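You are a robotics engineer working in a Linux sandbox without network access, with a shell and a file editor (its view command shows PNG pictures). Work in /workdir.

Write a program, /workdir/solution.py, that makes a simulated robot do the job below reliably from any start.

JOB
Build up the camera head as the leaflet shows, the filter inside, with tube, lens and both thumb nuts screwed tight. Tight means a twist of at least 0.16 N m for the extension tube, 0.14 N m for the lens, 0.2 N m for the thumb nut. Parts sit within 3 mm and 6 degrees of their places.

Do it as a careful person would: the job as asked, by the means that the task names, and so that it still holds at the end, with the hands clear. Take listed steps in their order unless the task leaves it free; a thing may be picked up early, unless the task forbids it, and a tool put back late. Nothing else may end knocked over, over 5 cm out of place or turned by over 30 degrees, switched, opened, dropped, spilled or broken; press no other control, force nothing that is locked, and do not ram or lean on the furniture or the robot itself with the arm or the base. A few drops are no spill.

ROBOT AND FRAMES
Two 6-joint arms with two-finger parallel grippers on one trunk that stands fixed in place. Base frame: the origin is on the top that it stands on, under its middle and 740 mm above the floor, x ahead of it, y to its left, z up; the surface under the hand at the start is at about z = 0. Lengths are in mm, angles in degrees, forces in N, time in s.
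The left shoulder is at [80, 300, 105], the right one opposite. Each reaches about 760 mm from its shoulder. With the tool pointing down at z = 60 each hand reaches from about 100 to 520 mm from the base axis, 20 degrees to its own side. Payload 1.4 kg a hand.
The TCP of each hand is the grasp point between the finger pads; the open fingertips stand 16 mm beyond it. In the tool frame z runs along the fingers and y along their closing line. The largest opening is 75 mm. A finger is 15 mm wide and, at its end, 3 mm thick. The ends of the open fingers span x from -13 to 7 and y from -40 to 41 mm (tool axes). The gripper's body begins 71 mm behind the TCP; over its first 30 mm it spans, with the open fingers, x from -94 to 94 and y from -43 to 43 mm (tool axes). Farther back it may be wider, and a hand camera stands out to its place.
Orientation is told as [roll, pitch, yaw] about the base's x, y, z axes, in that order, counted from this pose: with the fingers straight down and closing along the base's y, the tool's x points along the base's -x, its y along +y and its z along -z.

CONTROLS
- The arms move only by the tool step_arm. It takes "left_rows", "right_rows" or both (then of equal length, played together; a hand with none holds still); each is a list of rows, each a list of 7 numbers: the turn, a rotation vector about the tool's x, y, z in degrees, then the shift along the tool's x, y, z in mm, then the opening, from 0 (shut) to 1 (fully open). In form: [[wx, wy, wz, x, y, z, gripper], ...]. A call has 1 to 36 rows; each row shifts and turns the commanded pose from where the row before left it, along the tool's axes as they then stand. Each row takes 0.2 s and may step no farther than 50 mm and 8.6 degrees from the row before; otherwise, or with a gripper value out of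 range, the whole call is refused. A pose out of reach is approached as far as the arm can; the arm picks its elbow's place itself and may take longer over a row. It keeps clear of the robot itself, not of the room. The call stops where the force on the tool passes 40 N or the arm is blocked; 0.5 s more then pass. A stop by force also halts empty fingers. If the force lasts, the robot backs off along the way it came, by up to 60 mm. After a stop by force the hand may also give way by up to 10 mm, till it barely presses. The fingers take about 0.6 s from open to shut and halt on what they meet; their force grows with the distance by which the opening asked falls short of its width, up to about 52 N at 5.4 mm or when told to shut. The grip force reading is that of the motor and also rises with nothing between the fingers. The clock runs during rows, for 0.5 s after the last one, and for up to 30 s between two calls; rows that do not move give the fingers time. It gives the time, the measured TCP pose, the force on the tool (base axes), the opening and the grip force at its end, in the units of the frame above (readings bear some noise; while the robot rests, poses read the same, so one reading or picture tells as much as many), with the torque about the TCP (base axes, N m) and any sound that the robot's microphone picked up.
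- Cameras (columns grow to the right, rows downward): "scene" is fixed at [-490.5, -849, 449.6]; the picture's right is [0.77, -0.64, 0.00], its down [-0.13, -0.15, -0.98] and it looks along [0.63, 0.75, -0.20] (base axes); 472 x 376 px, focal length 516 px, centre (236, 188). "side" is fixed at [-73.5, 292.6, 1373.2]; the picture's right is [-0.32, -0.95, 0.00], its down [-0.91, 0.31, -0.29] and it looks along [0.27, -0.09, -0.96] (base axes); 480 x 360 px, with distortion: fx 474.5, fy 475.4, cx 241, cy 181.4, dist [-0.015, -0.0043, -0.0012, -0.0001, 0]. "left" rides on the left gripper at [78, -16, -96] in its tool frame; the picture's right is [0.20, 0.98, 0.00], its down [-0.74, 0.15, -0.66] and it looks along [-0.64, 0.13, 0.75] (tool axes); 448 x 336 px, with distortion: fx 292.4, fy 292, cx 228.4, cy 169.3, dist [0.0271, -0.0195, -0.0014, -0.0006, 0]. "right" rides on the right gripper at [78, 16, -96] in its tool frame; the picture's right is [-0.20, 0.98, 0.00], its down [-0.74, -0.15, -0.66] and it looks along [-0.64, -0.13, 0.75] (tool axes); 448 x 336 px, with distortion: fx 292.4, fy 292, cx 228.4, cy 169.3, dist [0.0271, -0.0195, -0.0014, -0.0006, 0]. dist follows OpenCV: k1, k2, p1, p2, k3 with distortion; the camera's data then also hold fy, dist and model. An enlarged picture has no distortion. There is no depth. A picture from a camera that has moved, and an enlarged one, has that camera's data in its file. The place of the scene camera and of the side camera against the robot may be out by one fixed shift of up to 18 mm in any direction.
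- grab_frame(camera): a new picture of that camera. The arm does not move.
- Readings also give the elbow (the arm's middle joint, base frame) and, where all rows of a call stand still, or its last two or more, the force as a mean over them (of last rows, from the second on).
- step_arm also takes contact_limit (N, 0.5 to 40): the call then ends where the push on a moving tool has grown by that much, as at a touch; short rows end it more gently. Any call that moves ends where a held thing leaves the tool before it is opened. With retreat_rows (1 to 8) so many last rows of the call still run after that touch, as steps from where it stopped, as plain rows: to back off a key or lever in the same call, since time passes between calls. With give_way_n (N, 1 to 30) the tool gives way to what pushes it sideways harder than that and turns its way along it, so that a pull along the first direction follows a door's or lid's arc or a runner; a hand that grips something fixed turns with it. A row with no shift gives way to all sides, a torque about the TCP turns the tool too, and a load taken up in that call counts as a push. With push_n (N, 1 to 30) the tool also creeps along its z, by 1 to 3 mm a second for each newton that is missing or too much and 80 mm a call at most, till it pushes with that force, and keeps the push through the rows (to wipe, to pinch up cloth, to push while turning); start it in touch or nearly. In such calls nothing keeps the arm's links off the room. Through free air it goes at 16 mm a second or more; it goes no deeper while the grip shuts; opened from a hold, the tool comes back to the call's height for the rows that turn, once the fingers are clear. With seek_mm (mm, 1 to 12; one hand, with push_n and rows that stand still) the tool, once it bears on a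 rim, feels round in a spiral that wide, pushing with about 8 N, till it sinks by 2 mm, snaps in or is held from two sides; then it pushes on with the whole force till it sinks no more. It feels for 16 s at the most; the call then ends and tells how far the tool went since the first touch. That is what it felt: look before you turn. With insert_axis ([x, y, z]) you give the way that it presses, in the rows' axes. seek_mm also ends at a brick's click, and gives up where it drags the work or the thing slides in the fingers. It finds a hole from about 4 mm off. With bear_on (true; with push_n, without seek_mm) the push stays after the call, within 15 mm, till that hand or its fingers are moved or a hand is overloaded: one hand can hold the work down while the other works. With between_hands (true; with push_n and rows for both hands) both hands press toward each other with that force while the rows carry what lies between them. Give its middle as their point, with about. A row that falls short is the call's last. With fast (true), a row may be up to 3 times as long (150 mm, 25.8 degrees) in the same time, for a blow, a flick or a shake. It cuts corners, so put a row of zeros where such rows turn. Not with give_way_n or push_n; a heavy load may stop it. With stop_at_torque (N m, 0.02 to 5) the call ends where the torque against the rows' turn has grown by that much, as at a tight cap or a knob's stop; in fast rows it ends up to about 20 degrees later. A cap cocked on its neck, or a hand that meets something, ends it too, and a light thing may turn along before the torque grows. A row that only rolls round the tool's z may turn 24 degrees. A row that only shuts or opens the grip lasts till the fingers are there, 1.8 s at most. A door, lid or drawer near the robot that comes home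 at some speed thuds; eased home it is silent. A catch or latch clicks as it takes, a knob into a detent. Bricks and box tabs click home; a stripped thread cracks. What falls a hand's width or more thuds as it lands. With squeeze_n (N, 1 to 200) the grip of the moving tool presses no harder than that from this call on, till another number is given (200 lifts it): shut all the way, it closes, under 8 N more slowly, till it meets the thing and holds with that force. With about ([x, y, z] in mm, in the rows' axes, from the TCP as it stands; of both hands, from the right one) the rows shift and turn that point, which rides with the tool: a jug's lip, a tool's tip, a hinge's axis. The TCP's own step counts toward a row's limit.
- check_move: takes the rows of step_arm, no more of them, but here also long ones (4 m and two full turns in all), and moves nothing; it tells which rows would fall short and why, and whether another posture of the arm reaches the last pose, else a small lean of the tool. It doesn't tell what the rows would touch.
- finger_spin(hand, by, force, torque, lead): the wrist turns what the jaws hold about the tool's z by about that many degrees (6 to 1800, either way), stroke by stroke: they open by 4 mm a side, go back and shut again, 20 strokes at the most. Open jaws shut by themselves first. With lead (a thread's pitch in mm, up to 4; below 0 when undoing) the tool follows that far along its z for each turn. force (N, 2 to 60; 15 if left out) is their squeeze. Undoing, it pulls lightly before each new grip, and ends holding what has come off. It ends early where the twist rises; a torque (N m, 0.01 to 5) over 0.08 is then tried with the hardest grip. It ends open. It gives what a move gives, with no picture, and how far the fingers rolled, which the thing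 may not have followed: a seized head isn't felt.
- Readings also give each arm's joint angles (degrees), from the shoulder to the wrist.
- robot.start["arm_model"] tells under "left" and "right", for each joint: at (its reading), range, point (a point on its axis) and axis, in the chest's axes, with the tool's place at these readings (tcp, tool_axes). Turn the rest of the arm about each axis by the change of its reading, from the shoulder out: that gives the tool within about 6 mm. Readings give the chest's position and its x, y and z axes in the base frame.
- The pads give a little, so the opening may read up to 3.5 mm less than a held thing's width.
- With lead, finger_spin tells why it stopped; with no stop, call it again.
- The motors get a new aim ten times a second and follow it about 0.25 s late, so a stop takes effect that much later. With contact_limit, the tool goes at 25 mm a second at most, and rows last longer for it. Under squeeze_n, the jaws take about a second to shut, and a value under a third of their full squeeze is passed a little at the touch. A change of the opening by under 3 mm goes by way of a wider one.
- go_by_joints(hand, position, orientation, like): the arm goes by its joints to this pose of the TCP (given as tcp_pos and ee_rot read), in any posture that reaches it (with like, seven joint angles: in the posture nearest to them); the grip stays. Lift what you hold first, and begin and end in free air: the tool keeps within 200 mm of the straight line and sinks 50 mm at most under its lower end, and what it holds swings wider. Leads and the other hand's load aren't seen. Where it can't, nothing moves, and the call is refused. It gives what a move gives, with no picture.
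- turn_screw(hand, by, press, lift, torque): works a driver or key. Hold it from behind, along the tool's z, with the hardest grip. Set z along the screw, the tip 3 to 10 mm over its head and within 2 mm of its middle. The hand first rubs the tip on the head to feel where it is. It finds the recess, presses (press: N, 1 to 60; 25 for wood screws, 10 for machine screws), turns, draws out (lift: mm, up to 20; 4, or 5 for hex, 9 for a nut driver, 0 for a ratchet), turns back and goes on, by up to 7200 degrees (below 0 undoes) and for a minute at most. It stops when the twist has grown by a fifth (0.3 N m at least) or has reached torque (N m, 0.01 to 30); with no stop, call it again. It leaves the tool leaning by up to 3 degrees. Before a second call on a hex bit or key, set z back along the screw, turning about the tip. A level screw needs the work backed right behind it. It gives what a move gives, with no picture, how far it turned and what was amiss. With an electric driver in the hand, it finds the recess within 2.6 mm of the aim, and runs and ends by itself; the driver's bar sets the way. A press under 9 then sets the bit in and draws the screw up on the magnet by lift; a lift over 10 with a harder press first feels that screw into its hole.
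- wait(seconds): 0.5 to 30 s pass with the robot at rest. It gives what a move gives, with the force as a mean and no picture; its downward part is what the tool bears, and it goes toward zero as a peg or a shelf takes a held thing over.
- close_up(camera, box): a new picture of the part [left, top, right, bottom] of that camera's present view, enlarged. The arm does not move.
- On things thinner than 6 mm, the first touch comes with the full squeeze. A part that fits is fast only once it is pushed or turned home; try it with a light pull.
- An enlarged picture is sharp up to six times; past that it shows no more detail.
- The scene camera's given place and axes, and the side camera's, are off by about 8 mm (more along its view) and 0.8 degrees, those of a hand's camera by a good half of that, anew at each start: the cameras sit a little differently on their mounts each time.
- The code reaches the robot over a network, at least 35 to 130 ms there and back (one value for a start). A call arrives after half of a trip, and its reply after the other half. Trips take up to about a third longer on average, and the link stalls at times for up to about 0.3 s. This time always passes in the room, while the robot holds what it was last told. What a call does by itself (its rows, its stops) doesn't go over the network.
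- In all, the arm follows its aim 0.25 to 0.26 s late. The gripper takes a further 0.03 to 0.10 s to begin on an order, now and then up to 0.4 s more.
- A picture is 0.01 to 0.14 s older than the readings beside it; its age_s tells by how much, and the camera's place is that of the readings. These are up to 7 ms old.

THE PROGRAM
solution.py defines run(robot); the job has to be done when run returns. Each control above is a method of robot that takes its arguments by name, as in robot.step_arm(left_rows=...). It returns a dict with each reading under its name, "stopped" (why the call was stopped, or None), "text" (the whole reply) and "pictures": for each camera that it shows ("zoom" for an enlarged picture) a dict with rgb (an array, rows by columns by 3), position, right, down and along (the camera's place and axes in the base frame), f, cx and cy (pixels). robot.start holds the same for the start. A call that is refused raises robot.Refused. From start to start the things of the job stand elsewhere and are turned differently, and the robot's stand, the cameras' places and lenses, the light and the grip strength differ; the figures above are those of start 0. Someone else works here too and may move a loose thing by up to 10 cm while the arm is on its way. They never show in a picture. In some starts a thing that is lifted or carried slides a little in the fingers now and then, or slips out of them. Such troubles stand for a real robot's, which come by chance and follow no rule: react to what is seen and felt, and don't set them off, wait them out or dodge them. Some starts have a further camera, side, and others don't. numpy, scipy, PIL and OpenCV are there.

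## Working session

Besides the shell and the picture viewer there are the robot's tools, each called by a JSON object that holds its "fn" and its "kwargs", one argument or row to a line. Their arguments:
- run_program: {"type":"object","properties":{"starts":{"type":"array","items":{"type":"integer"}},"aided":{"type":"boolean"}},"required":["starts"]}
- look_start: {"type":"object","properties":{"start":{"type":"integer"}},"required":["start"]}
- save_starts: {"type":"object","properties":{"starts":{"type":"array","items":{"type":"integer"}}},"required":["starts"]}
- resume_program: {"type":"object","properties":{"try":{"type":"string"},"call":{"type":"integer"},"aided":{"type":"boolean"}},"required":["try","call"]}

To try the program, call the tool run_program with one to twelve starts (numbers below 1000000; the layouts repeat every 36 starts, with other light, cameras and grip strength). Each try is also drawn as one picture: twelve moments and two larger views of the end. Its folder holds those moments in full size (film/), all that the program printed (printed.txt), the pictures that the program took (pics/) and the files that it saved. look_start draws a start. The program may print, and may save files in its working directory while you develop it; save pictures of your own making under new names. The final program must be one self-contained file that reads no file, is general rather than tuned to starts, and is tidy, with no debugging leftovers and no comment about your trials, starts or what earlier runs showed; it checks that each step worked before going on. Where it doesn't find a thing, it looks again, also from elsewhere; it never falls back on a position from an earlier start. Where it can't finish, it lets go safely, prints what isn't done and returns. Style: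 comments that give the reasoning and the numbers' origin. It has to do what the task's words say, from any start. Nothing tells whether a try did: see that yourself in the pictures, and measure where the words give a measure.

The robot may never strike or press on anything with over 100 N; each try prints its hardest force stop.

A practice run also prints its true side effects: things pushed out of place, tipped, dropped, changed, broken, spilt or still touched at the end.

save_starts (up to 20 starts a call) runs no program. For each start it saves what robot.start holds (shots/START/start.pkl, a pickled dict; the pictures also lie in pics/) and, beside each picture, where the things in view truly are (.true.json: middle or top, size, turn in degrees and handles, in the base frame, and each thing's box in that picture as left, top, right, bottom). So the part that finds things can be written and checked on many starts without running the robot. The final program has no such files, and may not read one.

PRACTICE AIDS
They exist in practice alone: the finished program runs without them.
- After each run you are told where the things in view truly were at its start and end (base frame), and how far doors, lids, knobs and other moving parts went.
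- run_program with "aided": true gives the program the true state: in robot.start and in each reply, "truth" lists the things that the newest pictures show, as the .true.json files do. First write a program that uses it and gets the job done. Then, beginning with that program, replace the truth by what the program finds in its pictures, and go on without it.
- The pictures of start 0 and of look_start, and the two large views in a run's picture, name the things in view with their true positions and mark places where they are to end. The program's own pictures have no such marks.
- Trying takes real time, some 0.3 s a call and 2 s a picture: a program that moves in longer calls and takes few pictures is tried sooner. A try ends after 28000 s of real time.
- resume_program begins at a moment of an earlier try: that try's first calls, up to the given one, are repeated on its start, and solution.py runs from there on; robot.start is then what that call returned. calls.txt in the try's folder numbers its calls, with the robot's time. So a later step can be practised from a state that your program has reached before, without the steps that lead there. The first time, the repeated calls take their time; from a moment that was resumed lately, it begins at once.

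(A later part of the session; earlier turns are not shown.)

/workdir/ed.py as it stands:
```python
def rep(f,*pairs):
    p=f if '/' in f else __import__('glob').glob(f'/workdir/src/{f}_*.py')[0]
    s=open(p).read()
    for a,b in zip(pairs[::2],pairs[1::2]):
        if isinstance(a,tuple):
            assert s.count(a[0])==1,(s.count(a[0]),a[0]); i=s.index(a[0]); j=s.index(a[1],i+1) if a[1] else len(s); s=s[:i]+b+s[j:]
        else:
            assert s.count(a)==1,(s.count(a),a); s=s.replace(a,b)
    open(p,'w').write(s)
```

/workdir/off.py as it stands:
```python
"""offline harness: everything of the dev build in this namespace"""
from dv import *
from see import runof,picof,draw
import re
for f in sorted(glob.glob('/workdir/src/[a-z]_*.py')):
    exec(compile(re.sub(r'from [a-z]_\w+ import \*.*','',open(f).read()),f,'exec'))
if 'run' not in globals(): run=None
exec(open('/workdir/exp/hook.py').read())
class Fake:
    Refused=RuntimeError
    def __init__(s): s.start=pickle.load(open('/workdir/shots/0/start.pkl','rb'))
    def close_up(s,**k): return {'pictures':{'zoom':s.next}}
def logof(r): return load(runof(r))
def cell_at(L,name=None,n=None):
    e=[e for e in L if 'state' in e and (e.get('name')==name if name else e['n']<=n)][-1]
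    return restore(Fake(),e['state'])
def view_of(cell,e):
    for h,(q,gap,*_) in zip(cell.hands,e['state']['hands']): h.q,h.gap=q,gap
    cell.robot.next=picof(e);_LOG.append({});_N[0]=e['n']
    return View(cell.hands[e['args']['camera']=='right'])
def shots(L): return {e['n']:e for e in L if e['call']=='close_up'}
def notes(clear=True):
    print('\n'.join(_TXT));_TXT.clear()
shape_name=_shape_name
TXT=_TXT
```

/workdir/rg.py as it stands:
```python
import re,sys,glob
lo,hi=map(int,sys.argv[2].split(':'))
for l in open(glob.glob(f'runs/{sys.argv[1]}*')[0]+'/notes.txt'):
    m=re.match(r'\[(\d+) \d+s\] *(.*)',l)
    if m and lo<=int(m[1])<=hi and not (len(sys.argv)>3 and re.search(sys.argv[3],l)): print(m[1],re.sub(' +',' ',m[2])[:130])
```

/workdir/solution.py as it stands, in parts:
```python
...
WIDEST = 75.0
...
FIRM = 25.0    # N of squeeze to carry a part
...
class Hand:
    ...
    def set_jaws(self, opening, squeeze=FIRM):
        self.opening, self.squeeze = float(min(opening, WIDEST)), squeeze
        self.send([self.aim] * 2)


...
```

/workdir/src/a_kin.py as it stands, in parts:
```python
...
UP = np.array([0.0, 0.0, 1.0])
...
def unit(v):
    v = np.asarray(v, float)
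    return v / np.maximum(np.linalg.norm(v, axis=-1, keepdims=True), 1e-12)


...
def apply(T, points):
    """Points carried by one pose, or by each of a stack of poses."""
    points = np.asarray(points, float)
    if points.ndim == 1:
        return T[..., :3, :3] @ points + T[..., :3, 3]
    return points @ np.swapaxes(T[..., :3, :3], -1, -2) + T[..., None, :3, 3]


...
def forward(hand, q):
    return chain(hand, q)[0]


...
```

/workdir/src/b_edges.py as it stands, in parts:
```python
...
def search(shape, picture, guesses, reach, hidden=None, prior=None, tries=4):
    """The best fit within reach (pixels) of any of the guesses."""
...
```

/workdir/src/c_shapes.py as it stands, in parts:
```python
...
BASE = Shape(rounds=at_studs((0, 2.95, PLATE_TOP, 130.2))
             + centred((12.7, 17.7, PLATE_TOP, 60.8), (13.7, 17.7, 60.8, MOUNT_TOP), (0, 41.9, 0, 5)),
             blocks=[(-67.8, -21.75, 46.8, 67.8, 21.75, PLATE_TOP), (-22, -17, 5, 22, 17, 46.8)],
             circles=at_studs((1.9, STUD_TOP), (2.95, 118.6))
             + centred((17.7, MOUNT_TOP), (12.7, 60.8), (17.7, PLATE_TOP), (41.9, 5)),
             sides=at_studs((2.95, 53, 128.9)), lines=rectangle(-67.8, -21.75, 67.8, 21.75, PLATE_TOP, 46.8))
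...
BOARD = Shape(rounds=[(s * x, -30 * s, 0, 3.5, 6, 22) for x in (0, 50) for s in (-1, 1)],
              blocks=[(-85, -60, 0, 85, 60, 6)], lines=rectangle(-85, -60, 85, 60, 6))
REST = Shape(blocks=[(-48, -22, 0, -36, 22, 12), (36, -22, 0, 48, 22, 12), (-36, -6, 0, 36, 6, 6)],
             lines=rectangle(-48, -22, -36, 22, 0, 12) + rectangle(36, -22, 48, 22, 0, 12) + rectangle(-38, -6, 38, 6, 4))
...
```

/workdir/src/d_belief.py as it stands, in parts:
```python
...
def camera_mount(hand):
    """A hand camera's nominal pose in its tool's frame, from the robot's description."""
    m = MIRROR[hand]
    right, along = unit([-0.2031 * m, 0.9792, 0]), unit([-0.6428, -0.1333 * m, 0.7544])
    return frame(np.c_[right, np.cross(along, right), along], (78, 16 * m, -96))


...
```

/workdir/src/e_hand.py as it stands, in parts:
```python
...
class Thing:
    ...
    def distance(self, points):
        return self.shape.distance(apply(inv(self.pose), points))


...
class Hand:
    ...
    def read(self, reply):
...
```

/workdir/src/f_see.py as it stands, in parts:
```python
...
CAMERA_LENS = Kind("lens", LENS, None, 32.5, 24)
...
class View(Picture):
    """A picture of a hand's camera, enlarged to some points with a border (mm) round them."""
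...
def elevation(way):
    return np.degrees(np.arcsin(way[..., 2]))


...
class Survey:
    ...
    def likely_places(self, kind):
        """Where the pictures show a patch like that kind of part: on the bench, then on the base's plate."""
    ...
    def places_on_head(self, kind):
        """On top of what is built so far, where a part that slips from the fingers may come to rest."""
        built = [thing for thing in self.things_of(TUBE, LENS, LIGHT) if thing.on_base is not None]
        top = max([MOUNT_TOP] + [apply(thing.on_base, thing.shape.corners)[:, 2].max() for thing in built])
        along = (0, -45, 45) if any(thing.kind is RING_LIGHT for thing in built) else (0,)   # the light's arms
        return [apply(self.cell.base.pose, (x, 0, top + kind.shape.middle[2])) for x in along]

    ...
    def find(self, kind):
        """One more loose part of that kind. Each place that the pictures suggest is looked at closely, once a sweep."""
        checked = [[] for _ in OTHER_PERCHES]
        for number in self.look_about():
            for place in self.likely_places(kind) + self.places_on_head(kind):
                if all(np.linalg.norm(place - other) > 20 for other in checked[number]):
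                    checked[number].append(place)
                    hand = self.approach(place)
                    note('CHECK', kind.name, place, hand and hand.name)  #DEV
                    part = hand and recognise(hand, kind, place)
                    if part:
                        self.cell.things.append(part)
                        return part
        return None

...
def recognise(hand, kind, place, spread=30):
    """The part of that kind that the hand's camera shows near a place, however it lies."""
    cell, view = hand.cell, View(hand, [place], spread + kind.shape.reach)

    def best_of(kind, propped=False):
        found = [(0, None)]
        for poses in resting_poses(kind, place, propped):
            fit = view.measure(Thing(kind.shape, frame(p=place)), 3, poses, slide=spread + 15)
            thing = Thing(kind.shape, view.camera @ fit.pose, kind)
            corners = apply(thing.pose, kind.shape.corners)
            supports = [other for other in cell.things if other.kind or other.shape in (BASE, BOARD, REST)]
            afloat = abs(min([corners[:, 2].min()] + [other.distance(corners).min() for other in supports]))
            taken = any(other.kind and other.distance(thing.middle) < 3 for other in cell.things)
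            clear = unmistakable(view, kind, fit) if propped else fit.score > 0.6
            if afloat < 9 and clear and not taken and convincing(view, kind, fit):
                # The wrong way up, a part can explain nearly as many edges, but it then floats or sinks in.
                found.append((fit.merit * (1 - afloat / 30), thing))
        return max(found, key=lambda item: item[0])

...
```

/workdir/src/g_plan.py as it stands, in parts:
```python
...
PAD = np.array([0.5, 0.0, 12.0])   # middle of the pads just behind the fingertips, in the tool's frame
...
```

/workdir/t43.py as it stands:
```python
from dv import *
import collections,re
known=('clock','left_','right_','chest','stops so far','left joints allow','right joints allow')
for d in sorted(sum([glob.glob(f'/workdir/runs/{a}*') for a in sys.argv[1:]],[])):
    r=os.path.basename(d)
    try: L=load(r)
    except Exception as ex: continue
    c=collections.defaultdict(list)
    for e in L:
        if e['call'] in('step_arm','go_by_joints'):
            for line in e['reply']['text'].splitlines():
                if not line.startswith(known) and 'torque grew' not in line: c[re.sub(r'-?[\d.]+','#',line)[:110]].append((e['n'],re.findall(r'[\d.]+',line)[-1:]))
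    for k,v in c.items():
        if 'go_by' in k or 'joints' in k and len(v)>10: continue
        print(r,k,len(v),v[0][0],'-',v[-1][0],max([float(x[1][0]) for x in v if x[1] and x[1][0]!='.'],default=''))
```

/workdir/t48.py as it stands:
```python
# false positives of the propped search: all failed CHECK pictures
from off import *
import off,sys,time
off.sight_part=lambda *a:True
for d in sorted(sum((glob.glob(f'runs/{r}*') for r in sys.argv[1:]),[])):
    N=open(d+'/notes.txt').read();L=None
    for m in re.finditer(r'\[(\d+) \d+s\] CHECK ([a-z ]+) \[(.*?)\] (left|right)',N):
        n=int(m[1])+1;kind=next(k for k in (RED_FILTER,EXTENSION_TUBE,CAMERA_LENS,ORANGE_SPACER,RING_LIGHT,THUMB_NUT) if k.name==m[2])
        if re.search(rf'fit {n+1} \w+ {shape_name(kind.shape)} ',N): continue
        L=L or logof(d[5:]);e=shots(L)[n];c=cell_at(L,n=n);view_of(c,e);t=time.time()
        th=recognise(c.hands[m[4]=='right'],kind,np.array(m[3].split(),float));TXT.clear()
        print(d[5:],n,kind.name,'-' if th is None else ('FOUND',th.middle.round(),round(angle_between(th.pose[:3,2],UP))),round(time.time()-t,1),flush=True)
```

{"fn": "run_program", "kwargs": {
  "starts": [229750,88415,99076,239681,826078,664322,519845,705882,834382,639117,93615,121368]
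}}

```text
start 229750: the program ran to its end; ended at 1564 s after 643 calls; force stops 0; side effects: none; picture: runs/039_start229750/film.png
truly, at the start (base frame, mm): red filter middle [124.0, 138.0, 5.0], turned 81.0 degrees; ring light middle [463.0, -14.0, 8.0], turned -69.0 degrees; spacer middle [166.0, 67.0, 28.0], turned 18.0 degrees; spacer middle [497.0, 138.0, 28.0], turned 40.0 degrees; extension tube middle [277.0, -1.0, 9.0], turned -115.0 degrees; lens middle [494.0, 212.0, 19.0], turned -53.0 degrees; thumb nut middle [353.0, -160.0, 8.0], turned -40.0 degrees; thumb nut middle [167.0, -337.0, 8.0], turned 178.0 degrees; light rest middle [410.0, -270.0, 6.0], turned -90.0 degrees; optics board middle [370.0, 170.0, 11.0], turned -90.0 degrees; box of nitrile gloves middle [690.0, 480.0, 33.0], turned -86.0 degrees; leaflet middle [654.0, -3.0, 133.0], turned -89.0 degrees
truly, at the end (base frame, mm): red filter middle [370.0, -50.0, 59.0], turned -160.0 degrees; ring light middle [370.0, -50.0, 116.0], turned -90.0 degrees; spacer middle [370.0, -106.0, 80.0], turned 58.0 degrees; spacer middle [371.0, 6.0, 80.0], turned 0.0 degrees; extension tube middle [370.0, -50.0, 65.0], turned 16.0 degrees; lens middle [370.0, -50.0, 88.0], turned -83.0 degrees; thumb nut middle [370.0, -106.0, 125.0], turned 116.0 degrees; thumb nut middle [370.0, 6.0, 125.0], turned -15.0 degrees; light rest middle [410.0, -270.0, 6.0], turned -90.0 degrees; optics board middle [370.0, 170.0, 11.0], turned -90.0 degrees
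[643 1564s] end real 1265.38 cpu 114.95

start 88415: the program ran to its end; ended at 1602 s after 673 calls; force stops 0; side effects: none; picture: runs/039_start88415/film.png
truly, at the start (base frame, mm): red filter middle [240.0, 398.0, 5.0], turned 49.0 degrees; ring light middle [505.0, -66.0, 14.0], turned -105.0 degrees; spacer middle [525.0, 450.0, 28.0], turned -141.0 degrees; spacer middle [237.0, 202.0, 28.0], turned 85.0 degrees; extension tube middle [263.0, 311.0, 9.0], turned 177.0 degrees; lens middle [399.0, 333.0, 19.0], turned -71.0 degrees; thumb nut middle [490.0, 113.0, 8.0], turned -72.0 degrees; thumb nut middle [384.0, -125.0, 8.0], turned 156.0 degrees; optics board middle [370.0, 470.0, 11.0], turned -90.0 degrees; leaflet middle [656.0, 326.0, 133.0], turned -87.0 degrees; light rest middle [573.0, 20.0, 6.0], turned -118.0 degrees
truly, at the end (base frame, mm): red filter middle [370.0, 250.0, 59.0], turned -113.0 degrees; ring light middle [370.0, 250.0, 116.0], turned -90.0 degrees; spacer middle [370.0, 306.0, 80.0], turned -117.0 degrees; spacer middle [370.0, 194.0, 80.0], turned 50.0 degrees; extension tube middle [370.0, 250.0, 65.0], turned 48.0 degrees; lens middle [370.0, 250.0, 88.0], turned -56.0 degrees; thumb nut middle [370.0, 194.0, 125.0], turned -105.0 degrees; thumb nut middle [370.0, 306.0, 125.0], turned 147.0 degrees; optics board middle [370.0, 470.0, 11.0], turned -90.0 degrees
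the lens is not where it was; trying again
[673 1602s] end real 1280.92 cpu 125.13

start 99076: the program ran to its end; ended at 1784 s after 800 calls; force stops 0; side effects: none; picture: runs/039_start99076/film.png
truly, at the start (base frame, mm): red filter middle [412.0, 111.0, 5.0], turned 2.0 degrees; ring light middle [267.0, -212.0, 8.0], turned -176.0 degrees; spacer middle [201.0, 26.0, 28.0], turned -71.0 degrees; spacer middle [442.0, -102.0, 28.0], turned 16.0 degrees; extension tube middle [189.0, -131.0, 9.0], turned -55.0 degrees; lens middle [230.0, -37.0, 19.0], turned -106.0 degrees; thumb nut middle [326.0, 2.0, 8.0], turned 114.0 degrees; thumb nut middle [291.0, -392.0, 8.0], turned -132.0 degrees; light rest middle [360.0, -320.0, 6.0], turned -90.0 degrees; optics board middle [320.0, 120.0, 11.0], turned -90.0 degrees; box of nitrile gloves middle [640.0, 430.0, 33.0], turned -86.0 degrees; leaflet middle [608.0, -24.0, 133.0], turned -84.0 degrees
truly, at the end (base frame, mm): red filter middle [320.0, -100.0, 59.0], turned -68.0 degrees; ring light middle [320.0, -100.0, 116.0], turned -90.0 degrees; spacer middle [320.0, -44.0, 80.0], turned -118.0 degrees; spacer middle [320.0, -156.0, 80.0], turned 8.0 degrees; extension tube middle [320.0, -100.0, 65.0], turned 95.0 degrees; lens middle [320.0, -100.0, 88.0], turned 123.0 degrees; thumb nut middle [320.0, -156.0, 125.0], turned 90.0 degrees; thumb nut middle [320.0, -44.0, 125.0], turned -14.0 degrees; light rest middle [360.0, -320.0, 6.0], turned -90.0 degrees; optics board middle [320.0, 120.0, 11.0], turned -90.0 degrees
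the right arm stopped in row 9 (right hand): the held thing left the tool; the commanded pose is now the measured one; trying again
[800 1784s] end real 1407.03 cpu 150.90

start 239681: the program ran to its end; ended at 1735 s after 756 calls; force stops 0; side effects: none; picture: runs/039_start239681/film.png
truly, at the start (base frame, mm): red filter middle [573.0, 213.0, 5.0], turned 160.0 degrees; ring light middle [267.0, -270.0, 14.0], turned -148.0 degrees; spacer middle [293.0, -16.0, 28.0], turned 175.0 degrees; spacer middle [449.0, 32.0, 28.0], turned -120.0 degrees; extension tube middle [214.0, 151.0, 9.0], turned -77.0 degrees; lens middle [412.0, 204.0, 25.0], turned 5.0 degrees; thumb nut middle [226.0, -129.0, 8.0], turned -149.0 degrees; thumb nut middle [389.0, 44.0, 8.0], turned -74.0 degrees; optics board middle [355.0, 216.0, 11.0], turned -104.0 degrees; light rest middle [324.0, -180.0, 6.0], turned -70.0 degrees; leaflet middle [610.0, -44.0, 133.0], turned -85.0 degrees; box of nitrile gloves middle [690.0, 480.0, 33.0], turned -86.0 degrees
truly, at the end (base frame, mm): red filter middle [370.0, -50.0, 59.0], turned 159.0 degrees; ring light middle [370.0, -50.0, 116.0], turned -90.0 degrees; spacer middle [370.0, -106.0, 80.0], turned -145.0 degrees; spacer middle [371.0, 6.0, 80.0], turned -68.0 degrees; extension tube middle [370.0, -50.0, 65.0], turned -21.0 degrees; lens middle [370.0, -50.0, 88.0], turned -24.0 degrees; thumb nut middle [370.0, -106.0, 125.0], turned -137.0 degrees; thumb nut middle [370.0, 6.0, 125.0], turned -98.0 degrees; optics board middle [355.0, 216.0, 11.0], turned -104.0 degrees; light rest middle [324.0, -180.0, 6.0], turned -70.0 degrees
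the filter is not where it was; trying again
[756 1735s] end real 1368.38 cpu 147.25

start 826078: the program ran to its end; ended at 1618 s after 656 calls; force stops 0; side effects: none; picture: runs/039_start826078/film.png
truly, at the start (base frame, mm): red filter middle [467.0, 262.0, 5.0], turned 33.0 degrees; ring light middle [312.0, -272.0, 20.0], turned 83.0 degrees; spacer middle [146.0, 48.0, 28.0], turned -56.0 degrees; spacer middle [220.0, -70.0, 28.0], turned 172.0 degrees; extension tube middle [279.0, -101.0, 9.0], turned 165.0 degrees; lens middle [223.0, -9.0, 19.0], turned 129.0 degrees; thumb nut middle [227.0, -220.0, 8.0], turned 129.0 degrees; thumb nut middle [462.0, -139.0, 8.0], turned 58.0 degrees; light rest middle [305.0, -306.0, 6.0], turned -98.0 degrees; optics board middle [370.0, 170.0, 11.0], turned -90.0 degrees; leaflet middle [651.0, 63.0, 133.0], turned -96.0 degrees; box of nitrile gloves middle [690.0, 480.0, 33.0], turned -86.0 degrees
truly, at the end (base frame, mm): red filter middle [370.0, -50.0, 59.0], turned 88.0 degrees; ring light middle [370.0, -50.0, 116.0], turned 90.0 degrees; spacer middle [370.0, 6.0, 80.0], turned 53.0 degrees; spacer middle [370.0, -106.0, 80.0], turned -158.0 degrees; extension tube middle [370.0, -50.0, 65.0], turned -166.0 degrees; lens middle [370.0, -50.0, 88.0], turned 167.0 degrees; thumb nut middle [370.0, 6.0, 125.0], turned -176.0 degrees; thumb nut middle [370.0, -106.0, 125.0], turned 41.0 degrees; light rest middle [306.0, -306.0, 6.0], turned -98.0 degrees; optics board middle [370.0, 170.0, 11.0], turned -90.0 degrees
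the filter is not where it was; trying again
[656 1618s] end real 1277.60 cpu 118.78

start 664322: the program ran to its end; ended at 1663 s after 693 calls; force stops 0; side effects: none; picture: runs/039_start664322/film.png
truly, at the start (base frame, mm): red filter middle [540.0, 308.0, 5.0], turned -160.0 degrees; ring light middle [298.0, -82.0, 15.0], turned 72.0 degrees; spacer middle [353.0, 139.0, 34.0], turned 82.0 degrees; spacer middle [470.0, -83.0, 28.0], turned -142.0 degrees; extension tube middle [221.0, 210.0, 9.0], turned -29.0 degrees; lens middle [363.0, 287.0, 19.0], turned -97.0 degrees; thumb nut middle [253.0, -342.0, 8.0], turned 127.0 degrees; thumb nut middle [495.0, -333.0, 8.0], turned -31.0 degrees; light rest middle [308.0, -160.0, 6.0], turned -113.0 degrees; optics board middle [349.0, 120.0, 11.0], turned -86.0 degrees; leaflet middle [642.0, -175.0, 133.0], turned -94.0 degrees; box of nitrile gloves middle [690.0, 480.0, 33.0], turned -86.0 degrees
truly, at the end (base frame, mm): red filter middle [370.0, -50.0, 59.0], turned 160.0 degrees; ring light middle [370.0, -50.0, 116.0], turned 90.0 degrees; spacer middle [371.0, 6.0, 80.0], turned 43.0 degrees; spacer middle [370.0, -106.0, 80.0], turned -142.0 degrees; extension tube middle [370.0, -50.0, 65.0], turned -20.0 degrees; lens middle [370.0, -50.0, 88.0], turned -33.0 degrees; thumb nut middle [370.0, 6.0, 125.0], turned -129.0 degrees; thumb nut middle [370.0, -106.0, 125.0], turned -30.0 degrees; light rest middle [308.0, -160.0, 6.0], turned -113.0 degrees; optics board middle [349.0, 120.0, 11.0], turned -86.0 degrees
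the lens is not where it was; trying again
[693 1663s] end real 1295.38 cpu 124.42

start 519845: the program ran to its end; ended at 1705 s after 708 calls; force stops 0; side effects: none; picture: runs/039_start519845/film.png
truly, at the start (base frame, mm): red filter middle [293.0, 124.0, 5.0], turned -54.0 degrees; ring light middle [484.0, -106.0, 8.0], turned 84.0 degrees; spacer middle [263.0, 186.0, 28.0], turned -68.0 degrees; spacer middle [280.0, -25.0, 28.0], turned -167.0 degrees; extension tube middle [479.0, 182.0, 13.0], turned -46.0 degrees; lens middle [211.0, 181.0, 19.0], turned -94.0 degrees; thumb nut middle [134.0, -96.0, 8.0], turned 77.0 degrees; thumb nut middle [221.0, -138.0, 8.0], turned -14.0 degrees; optics board middle [413.0, 193.0, 11.0], turned -102.0 degrees; light rest middle [410.0, -170.0, 6.0], turned -90.0 degrees; leaflet middle [647.0, -43.0, 133.0], turned -91.0 degrees; box of nitrile gloves middle [690.0, 580.0, 33.0], turned -86.0 degrees
truly, at the end (base frame, mm): red filter middle [370.0, 50.0, 59.0], turned 100.0 degrees; ring light middle [370.0, 50.0, 116.0], turned 90.0 degrees; spacer middle [371.0, 106.0, 80.0], turned -104.0 degrees; spacer middle [370.0, -6.0, 80.0], turned 145.0 degrees; extension tube middle [370.0, 50.0, 65.0], turned -101.0 degrees; lens middle [370.0, 50.0, 88.0], turned -32.0 degrees; thumb nut middle [370.0, 106.0, 125.0], turned 11.0 degrees; thumb nut middle [370.0, -6.0, 125.0], turned 32.0 degrees; optics board middle [413.0, 192.0, 11.0], turned -102.0 degrees
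[708 1705s] end real 1338.00 cpu 134.98

start 705882: the program ran to its end; ended at 1534 s after 622 calls; force stops 0; side effects: none; picture: runs/039_start705882/film.png
truly, at the start (base frame, mm): red filter middle [412.0, 453.0, 5.0], turned -9.0 degrees; ring light middle [187.0, 31.0, 10.0], turned 146.0 degrees; spacer middle [296.0, 78.0, 28.0], turned 175.0 degrees; spacer middle [494.0, 103.0, 28.0], turned 141.0 degrees; extension tube middle [540.0, 163.0, 9.0], turned 119.0 degrees; lens middle [242.0, 383.0, 19.0], turned 40.0 degrees; thumb nut middle [381.0, 51.0, 8.0], turned 116.0 degrees; thumb nut middle [2.0, 97.0, 8.0], turned -165.0 degrees; optics board middle [523.0, 283.0, 11.0], turned -135.0 degrees; leaflet middle [593.0, -49.0, 133.0], turned -143.0 degrees; light rest middle [234.0, -10.0, 6.0], turned -96.0 degrees
truly, at the end (base frame, mm): red filter middle [368.0, 127.0, 59.0], turned -129.0 degrees; ring light middle [368.0, 127.0, 116.0], turned 45.0 degrees; spacer middle [328.0, 88.0, 80.0], turned -157.0 degrees; spacer middle [408.0, 167.0, 80.0], turned 103.0 degrees; extension tube middle [368.0, 127.0, 65.0], turned 162.0 degrees; lens middle [368.0, 127.0, 88.0], turned -6.0 degrees; thumb nut middle [328.0, 88.0, 125.0], turned -73.0 degrees; thumb nut middle [407.0, 167.0, 125.0], turned 117.0 degrees
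[622 1534s] end real 1264.22 cpu 126.04

start 834382: the program ran to its end; ended at 1962 s after 921 calls; force stops 0; side effects: none; picture: runs/039_start834382/film.png
truly, at the start (base frame, mm): red filter middle [326.0, -122.0, 5.0], turned 29.0 degrees; ring light middle [282.0, -335.0, 8.0], turned -144.0 degrees; spacer middle [447.0, 20.0, 28.0], turned 47.0 degrees; spacer middle [277.0, 163.0, 34.0], turned -147.0 degrees; extension tube middle [470.0, 146.0, 9.0], turned -158.0 degrees; lens middle [234.0, -73.0, 19.0], turned -40.0 degrees; thumb nut middle [321.0, -179.0, 8.0], turned -85.0 degrees; thumb nut middle [418.0, -100.0, 8.0], turned -138.0 degrees; light rest middle [389.0, -238.0, 6.0], turned -104.0 degrees; optics board middle [336.0, 180.0, 11.0], turned -101.0 degrees; leaflet middle [635.0, -148.0, 133.0], turned -95.0 degrees; box of nitrile gloves middle [690.0, 480.0, 33.0], turned -86.0 degrees
truly, at the end (base frame, mm): red filter middle [370.0, -50.0, 59.0], turned 29.0 degrees; ring light middle [370.0, -50.0, 116.0], turned -90.0 degrees; spacer middle [370.0, -106.0, 80.0], turned 99.0 degrees; spacer middle [371.0, 6.0, 80.0], turned 174.0 degrees; extension tube middle [370.0, -50.0, 65.0], turned 122.0 degrees; lens middle [370.0, -50.0, 88.0], turned 173.0 degrees; thumb nut middle [370.0, -106.0, 125.0], turned 3.0 degrees; thumb nut middle [370.0, 6.0, 125.0], turned 35.0 degrees; light rest middle [389.0, -238.0, 6.0], turned -104.0 degrees; optics board middle [336.0, 180.0, 11.0], turned -101.0 degrees
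the lens does not go in; trying again
no hand can move the thumb nut; trying again
the thumb nut is not where it was; trying again
[921 1962s] end real 1559.96 cpu 186.04

start 639117: the program ran to its end; ended at 1789 s after 819 calls; force stops 0; side effects: none; picture: runs/039_start639117/film.png
truly, at the start (base frame, mm): red filter middle [158.0, 148.0, 5.0], turned -63.0 degrees; ring light middle [231.0, -230.0, 8.0], turned -19.0 degrees; spacer middle [509.0, 84.0, 28.0], turned 20.0 degrees; spacer middle [358.0, 344.0, 28.0], turned 38.0 degrees; extension tube middle [208.0, 11.0, 9.0], turned -82.0 degrees; lens middle [339.0, 39.0, 19.0], turned -9.0 degrees; thumb nut middle [479.0, -112.0, 8.0], turned -42.0 degrees; thumb nut middle [278.0, -14.0, 8.0], turned -157.0 degrees; light rest middle [410.0, -270.0, 6.0], turned -90.0 degrees; optics board middle [370.0, 170.0, 11.0], turned -90.0 degrees; leaflet middle [646.0, -61.0, 133.0], turned -94.0 degrees; box of nitrile gloves middle [690.0, 480.0, 33.0], turned -86.0 degrees
truly, at the end (base frame, mm): red filter middle [370.0, -50.0, 59.0], turned -75.0 degrees; ring light middle [370.0, -50.0, 116.0], turned 90.0 degrees; spacer middle [371.0, -106.0, 80.0], turned -31.0 degrees; spacer middle [371.0, 6.0, 80.0], turned 0.0 degrees; extension tube middle [370.0, -50.0, 65.0], turned -61.0 degrees; lens middle [370.0, -50.0, 88.0], turned 18.0 degrees; thumb nut middle [370.0, -106.0, 125.0], turned -90.0 degrees; thumb nut middle [370.0, 6.0, 125.0], turned -109.0 degrees; optics board middle [370.0, 170.0, 11.0], turned -90.0 degrees; light rest middle [410.0, -270.0, 6.0], turned -90.0 degrees
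the extension tube is not where it was; trying again
[819 1789s] end real 1396.30 cpu 126.91

start 93615: the program ran to its end; ended at 1662 s after 683 calls; force stops 0; side effects: none; picture: runs/039_start93615/film.png
truly, at the start (base frame, mm): red filter middle [126.0, 207.0, 5.0], turned 6.0 degrees; ring light middle [315.0, 6.0, 11.0], turned 72.0 degrees; spacer middle [367.0, 186.0, 28.0], turned 42.0 degrees; spacer middle [190.0, 230.0, 28.0], turned 111.0 degrees; extension tube middle [213.0, 158.0, 9.0], turned 49.0 degrees; lens middle [114.0, 437.0, 19.0], turned -8.0 degrees; thumb nut middle [193.0, 13.0, 8.0], turned -152.0 degrees; thumb nut middle [440.0, -193.0, 8.0], turned -121.0 degrees; optics board middle [320.0, 320.0, 11.0], turned -90.0 degrees; leaflet middle [529.0, 123.0, 133.0], turned -89.0 degrees; light rest middle [360.0, -120.0, 6.0], turned -90.0 degrees; box of nitrile gloves middle [640.0, 630.0, 33.0], turned -86.0 degrees
truly, at the end (base frame, mm): red filter middle [320.0, 100.0, 59.0], turned 177.0 degrees; ring light middle [320.0, 100.0, 116.0], turned 90.0 degrees; spacer middle [320.0, 44.0, 80.0], turned 53.0 degrees; spacer middle [320.0, 156.0, 80.0], turned 43.0 degrees; extension tube middle [320.0, 100.0, 65.0], turned 115.0 degrees; lens middle [320.0, 100.0, 88.0], turned 73.0 degrees; thumb nut middle [320.0, 44.0, 125.0], turned 117.0 degrees; thumb nut middle [320.0, 156.0, 125.0], turned -102.0 degrees; optics board middle [320.0, 320.0, 11.0], turned -90.0 degrees; light rest middle [360.0, -120.0, 6.0], turned -90.0 degrees; leaflet middle [529.0, 123.0, 133.0], turned -89.0 degrees
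the filter is not where it was; trying again
[683 1662s] end real 1335.39 cpu 137.01

start 121368: the program ran to its end; ended at 1564 s after 650 calls; force stops 0; side effects: none; picture: runs/039_start121368/film.png
truly, at the start (base frame, mm): red filter middle [316.0, 55.0, 5.0], turned -1.0 degrees; ring light middle [389.0, -43.0, 8.0], turned -21.0 degrees; spacer middle [498.0, 306.0, 28.0], turned -56.0 degrees; spacer middle [517.0, 44.0, 28.0], turned 154.0 degrees; extension tube middle [464.0, 137.0, 9.0], turned 34.0 degrees; lens middle [297.0, 160.0, 19.0], turned -35.0 degrees; thumb nut middle [235.0, -123.0, 8.0], turned -124.0 degrees; thumb nut middle [333.0, -178.0, 8.0], turned -169.0 degrees; optics board middle [370.0, 270.0, 11.0], turned -90.0 degrees; light rest middle [410.0, -170.0, 6.0], turned -90.0 degrees; leaflet middle [662.0, 113.0, 133.0], turned -97.0 degrees; box of nitrile gloves middle [690.0, 580.0, 33.0], turned -86.0 degrees
truly, at the end (base frame, mm): red filter middle [370.0, 50.0, 59.0], turned -9.0 degrees; ring light middle [370.0, 50.0, 116.0], turned -90.0 degrees; spacer middle [371.0, 106.0, 80.0], turned -95.0 degrees; spacer middle [371.0, -6.0, 80.0], turned -176.0 degrees; extension tube middle [370.0, 50.0, 65.0], turned -84.0 degrees; lens middle [370.0, 50.0, 88.0], turned 86.0 degrees; thumb nut middle [370.0, 106.0, 125.0], turned -156.0 degrees; thumb nut middle [370.0, -6.0, 125.0], turned -98.0 degrees; optics board middle [370.0, 270.0, 11.0], turned -90.0 degrees; light rest middle [410.0, -170.0, 6.0], turned -90.0 degrees
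[650 1564s] end real 1251.56 cpu 116.85
```

```bash
cd /workdir && ./sm 039_start834382 | grep -B2 -A2 TROUBLE | cut -c1-130; grep -E "THING NUT" runs/039_start834382/notes.txt | cut -c1-100; n=$(grep -m1 "TROUBLE no hand" runs/039_start834382/notes.txt | sed -E 's/^\[([0-9]+).*/\1/'); python3 rg.py 039_start834382 $n:$((n+14)) | grep fit | head -5;  n=$(grep -m1 "TROUBLE the lens" runs/039_start834382/notes.txt | sed -E 's/^\[([0-9]+).*/\1/'); python3 rg.py 039_start834382 $((n-110)):$n 'settle|FELT|CHECKP|LOWER|LENS 0.[0-5]' | tail -22 | cut -c1-110; python3 t43.py 037 039 | cut -c1-150
```

```text
244 plans [left, 2.82, right, 2.86]
244 PLAN lens right True lean 15 [36 1 128 47 76 101.] [52 23 86 69 106 -99.]
438 TROUBLE the lens does not go in
451 STROKES right 10 388 228.00
493 plans [left, 2.5, right, 2.57]
--
614 PUT [-0.12 0.32 0.73] 0.62
617 plans [left, -8.26, right, -8.19]
617 TROUBLE no hand can move the thumb nut
617 plans [left, 2.74, right, 2.81]
617 PLAN thumb nut right True lean 20 [30 9 117 57 111 100.] [31 12 87 62 81 -28.]
--
743 plans [left, 1.74, right, 1.34]
743 PLAN thumb nut left True lean 70 [46 31 66 53 76 33.] [24 24 89 56 21 -82.]
750 TROUBLE the thumb nut is not where it was
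807 plans [left, 1.4, right, 2.21]
807 PLAN thumb nut right True lean 25 [15 44 75 70 68 67.] [60 27 74 73 116 -102.]
[114 239s] THING NUT [ 318.07 -177.48    7.72] -90.09 0.10
[114 239s] THING NUT [364.47 -48.33  56.2 ] 0.11 1.17
619 fit 619 right NUT 0.86 157 at [ 318.4 -177.8 0.4] tilt 0.26 moved [ 0.3 -0.4 0.1]
621 fit 621 right NUT 0.79 279 at [ 318.3 -177.7 0.3] tilt 0.13 moved [-0.1 0.1 -0.1]
623 fit 623 right NUT 0.77 325 at [ 318.2 -177.5 0.6] tilt 0.22 moved [-0. 0.2 0.2]
628 fit 628 right BASE 0.72 120 at [365.5 -47.6 0. ] tilt 0.16 moved [-0.9 0.8 0. ] | learn True chi 2
629 fit 629 right NUT 0.28 164 at [374.1 -87.9 149.6] tilt 54.60 moved [ 7.5 16. -2.5]
377 held moved [-0.07 -0.1 -0.02 -0.04 0.05 -0.03]
377 DOWN [-1.03 -0.6 4.71]
387 fit 387 right BASE 0.93 176 at [366.5 -47.8 0.1] tilt 0.24 moved [-0. 0.7 0.1] | learn True chi 1
388 fit 388 right LENS 0.62 376 at [366.7 -49.3 74.3] tilt 0.65 moved [-0.1 -0.1 -0. ]
388 held moved [-0.22 -0.08 -0.08 -0.07 0.13 0.01]
388 OFFER [-0.8 -0.15 0.96] askew [ 0.18 -0.62 -0.29]
397 fit 397 right BASE 0.93 175 at [366.6 -48. 0.2] tilt 0.20 moved [0.1 0.6 0.2] | learn True chi 1
398 fit 398 right LENS 0.62 374 at [366.7 -49.3 74.2] tilt 0.48 moved [-0. -0. -0.]
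398 held moved [-0.03 -0. -0.01 -0. 0.02 0.01]
398 OFFER [-0.73 -0.16 0.94] askew [ 0.11 -0.47 0.01]
407 fit 407 right BASE 0.93 176 at [366.8 -48.4 -0.4] tilt 0.02 moved [ 0.2 0.1 -0.4] | learn True chi 1
408 fit 408 right LENS 0.62 374 at [366.9 -49.2 74. ] tilt 0.30 moved [-0.1 0.1 -0. ]
408 held moved [ 0.01 -0.2 0. -0.1 -0.01 -0.03]
408 OFFER [-0.63 -0.34 0.7 ] askew [ 0.07 -0.29 -0.42]
417 fit 417 right BASE 0.94 173 at [366.3 -48.1 0.4] tilt 0.12 moved [-0.3 0.4 0.4] | learn True chi 3
418 fit 418 right LENS 0.61 378 at [366.7 -49.1 74.6] tilt 0.51 moved [-0.1 -0.1 -0. ]
418 held moved [-0.23 -0.09 -0.09 -0.08 0.14 -0.01]
418 OFFER [-0.62 -0.14 1.3 ] askew [ 0.14 -0.49 -0.44]
438 fit 438 right LENS 0.62 378 at [367.2 -49.8 73.4] tilt 0.76 moved [ 0. -0. 0.]
438 held moved [0.02 0.16 0. 0.02 0. 0. ]
438 DOWN [-1.27 -0.71 4.63]
438 TROUBLE the lens does not go in
037_start245396 left hand out of reach, approached as far as the arm can: row # (row #: the arm would meet the robot's body; s 1 99 - 99 3.0
037_start245396 stopped in row # (left hand): the held thing left the tool; the commanded pose is now the measured one 1 430 - 430 25.0
037_start269731 stopped in row # (right hand): the held thing left the tool; the commanded pose is now the measured one 1 415 - 415 8.0
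037_start394639 stopped in row # (right hand): the held thing left the tool; the commanded pose is now the measured one 1 260 - 260 19.0
039_start99076 stopped in row # (right hand): the held thing left the tool; the commanded pose is now the measured one 1 286 - 286 9.0
```

```bash
cd /workdir && python3 - <<'E'
from ed import rep
rep('f','''            for place in self.likely_places(kind) + self.places_on_head(kind):
''','''            for place in self.likely_places(kind) + (self.places_on_head(kind) if number else []):
''','''            taken = any(other.kind and other.distance(thing.middle) < 3 for other in cell.things)
''','''            taken = any(other.distance(thing.middle) < (3 if other.kind else 0) for other in [cell.base] + parts)
''','''            supports = [other for other in cell.things if other.kind or other.shape in (BASE, BOARD, REST)]
''','''''','''    cell, view = hand.cell, View(hand, [place], spread + kind.shape.reach)
''','''    cell, view = hand.cell, View(hand, [place], spread + kind.shape.reach)
    parts = [thing for thing in cell.things if thing.kind]
    supports = parts + [thing for thing in cell.things if thing.shape in (BASE, BOARD, REST)]
''')
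E
cat > t50.py <<'E'
from off import *
import collections
R=collections.defaultdict(list)
for d in sorted(glob.glob('runs/02[4-9]*')+glob.glob('runs/03*')):
    try: L=open(d+'/notes.txt').read().splitlines()
    except: continue
    on=False
    for l in L:
        if 'PLAN' in l:
            m=re.search(r'PLAN lens (\w+) True lean ([\d.]+) \[(.*?)\] \[(.*?)\]',l);on=bool(m)
            if m:
                T=forward(m[1],np.array(m[4].split(),float));s=unit(apply(T,camera_mount(m[1])[:3,3])-apply(T,PAD)+5*UP);el=elevation(s)
        if not on: continue
        f=re.search(r'LENS ([\d.]+)',l)
        if f: sc=float(f[1])
        m2=re.search(r'DOWN \[(.*?)\]',l)
        if m2: R[int(round(el/3)*3)].append((float(m2[1].split()[2]),sc));on=False
for k in sorted(R): a=np.array(R[k]);print(k,len(a),np.percentile(a[:,0],[0,50,100]).round(1),np.percentile(a[:,1],[0,50]).round(2))
E
python3 t50.py
```

```text
-18 1 [1.1 1.1 1.1] [0.93 0.93]
-3 1 [2.4 2.4 2.4] [0.84 0.84]
21 5 [1.1 1.5 1.8] [0.79 0.84]
24 1 [1.4 1.4 1.4] [0.81 0.81]
27 3 [1.8 1.9 2.1] [0.77 0.78]
30 1 [2.4 2.4 2.4] [0.79 0.79]
33 5 [1.4 1.9 2.2] [0.76 0.78]
36 9 [1.3 1.9 2.9] [0.67 0.76]
39 6 [1.7 1.9 2.1] [0.66 0.72]
42 6 [1.5 1.9 2.1] [0.7  0.75]
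45 14 [1.2 1.7 2.3] [0.69 0.77]
48 9 [1.2 1.9 2.4] [0.58 0.75]
51 1 [1.9 1.9 1.9] [0.74 0.74]
57 2 [1.8 1.8 1.9] [0.7  0.73]
60 9 [1.6 2.  2.2] [0.67 0.76]
63 6 [1.3 2.1 2.4] [0.61 0.63]
66 8 [1.4 1.9 2.1] [0.64 0.72]
69 5 [2.1 2.8 4.3] [0.62 0.65]
72 2 [2.4 3.2 4. ] [0.67 0.7 ]
75 1 [1.9 1.9 1.9] [0.78 0.78]
```

```bash
cd /workdir && python3 - <<'E'
from ed import rep
rep('g','''    # Seen nearly along its axis, a part's far rim merges with the near one, and its tilt is misread.
''','''    # Seen nearly along its axis, a part's rims merge, the lens's many rings soonest, and its tilt and height are misread.
''','''    worth -= 0.15 * (elevation(sight) > 78)
''','''    worth -= 0.15 * (elevation(sight) > (66 if part.kind is CAMERA_LENS else 78))
''')
rep('e','''    def set_jaws(self, opening, squeeze=FIRM):
        self.opening, self.squeeze = float(min(opening, WIDEST)), squeeze
''','''    def set_jaws(self, opening):
        self.opening, self.squeeze = float(min(opening, WIDEST)), FIRM
''')
E
timeout 300 python3 t48.py 037_start394639 | grep -c FOUND; sed -n '/^def unmistakable/,/^def sight_part/p' src/f_see.py; python3 build.py && cp solution.py final_2.py && cp -r src bak_src_8; grep -nE "note\(|checkpoint|DEV|open\(|pickle|truth" solution.py; awk 'length>140' solution.py | wc -l
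```

```text
3
def unmistakable(view, kind, fit):
    """Among many attitudes, one that is half hidden or seen end on can match the edges of other things."""
    in_full_view = fit.count > 0.85 * len(outline(kind.shape, fit.pose, view)[0])
    return fit.score > 0.66 and in_full_view and 15 < angle_between(fit.pose[:3, 2], fit.pose[:3, 3]) < 165


def recognise(hand, kind, place, spread=30):
    """The part of that kind that the hand's camera shows near a place, however it lies."""
    cell, view = hand.cell, View(hand, [place], spread + kind.shape.reach)
    parts = [thing for thing in cell.things if thing.kind]
    supports = parts + [thing for thing in cell.things if thing.shape in (BASE, BOARD, REST)]

    def best_of(kind, propped=False):
        found = [(0, None)]
        for poses in resting_poses(kind, place, propped):
            fit = view.measure(Thing(kind.shape, frame(p=place)), 3, poses, slide=spread + 15)
            thing = Thing(kind.shape, view.camera @ fit.pose, kind)
            corners = apply(thing.pose, kind.shape.corners)
            afloat = abs(min([corners[:, 2].min()] + [other.distance(corners).min() for other in supports]))
            taken = any(other.distance(thing.middle) < (3 if other.kind else 0) for other in [cell.base] + parts)
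            clear = unmistakable(view, kind, fit) if propped else fit.score > 0.6
            if afloat < 9 and clear and not taken and convincing(view, kind, fit):
                # The wrong way up, a part can explain nearly as many edges, but it then floats or sinks in.
                found.append((fit.merit * (1 - afloat / 30), thing))
        return max(found, key=lambda item: item[0])

    merit, thing = best_of(kind)
    if merit < 10:
        merit, thing = best_of(kind, propped=True)
    # The lens's glass is as large and nearly as dark as a nut, so the two have to compete.
    if merit < 10 or kind is THUMB_NUT and best_of(CAMERA_LENS)[0] > merit or not sight_part(hand, thing, 6):
        return None
    # A spacer's ends are alike. The one that points up, or else to the arm, is the easier to have on top.
    if kind is ORANGE_SPACER and thing.pose[:3, 2] @ (2 * UP + unit(FOOT[hand.name] - thing.middle)) < 0:
        thing.pose = thing.pose @ turned_about(frame(), about(0, 180), kind.shape.middle)
    return thing


def sight_part(hand, thing, doubt):
2008 lines
0
```

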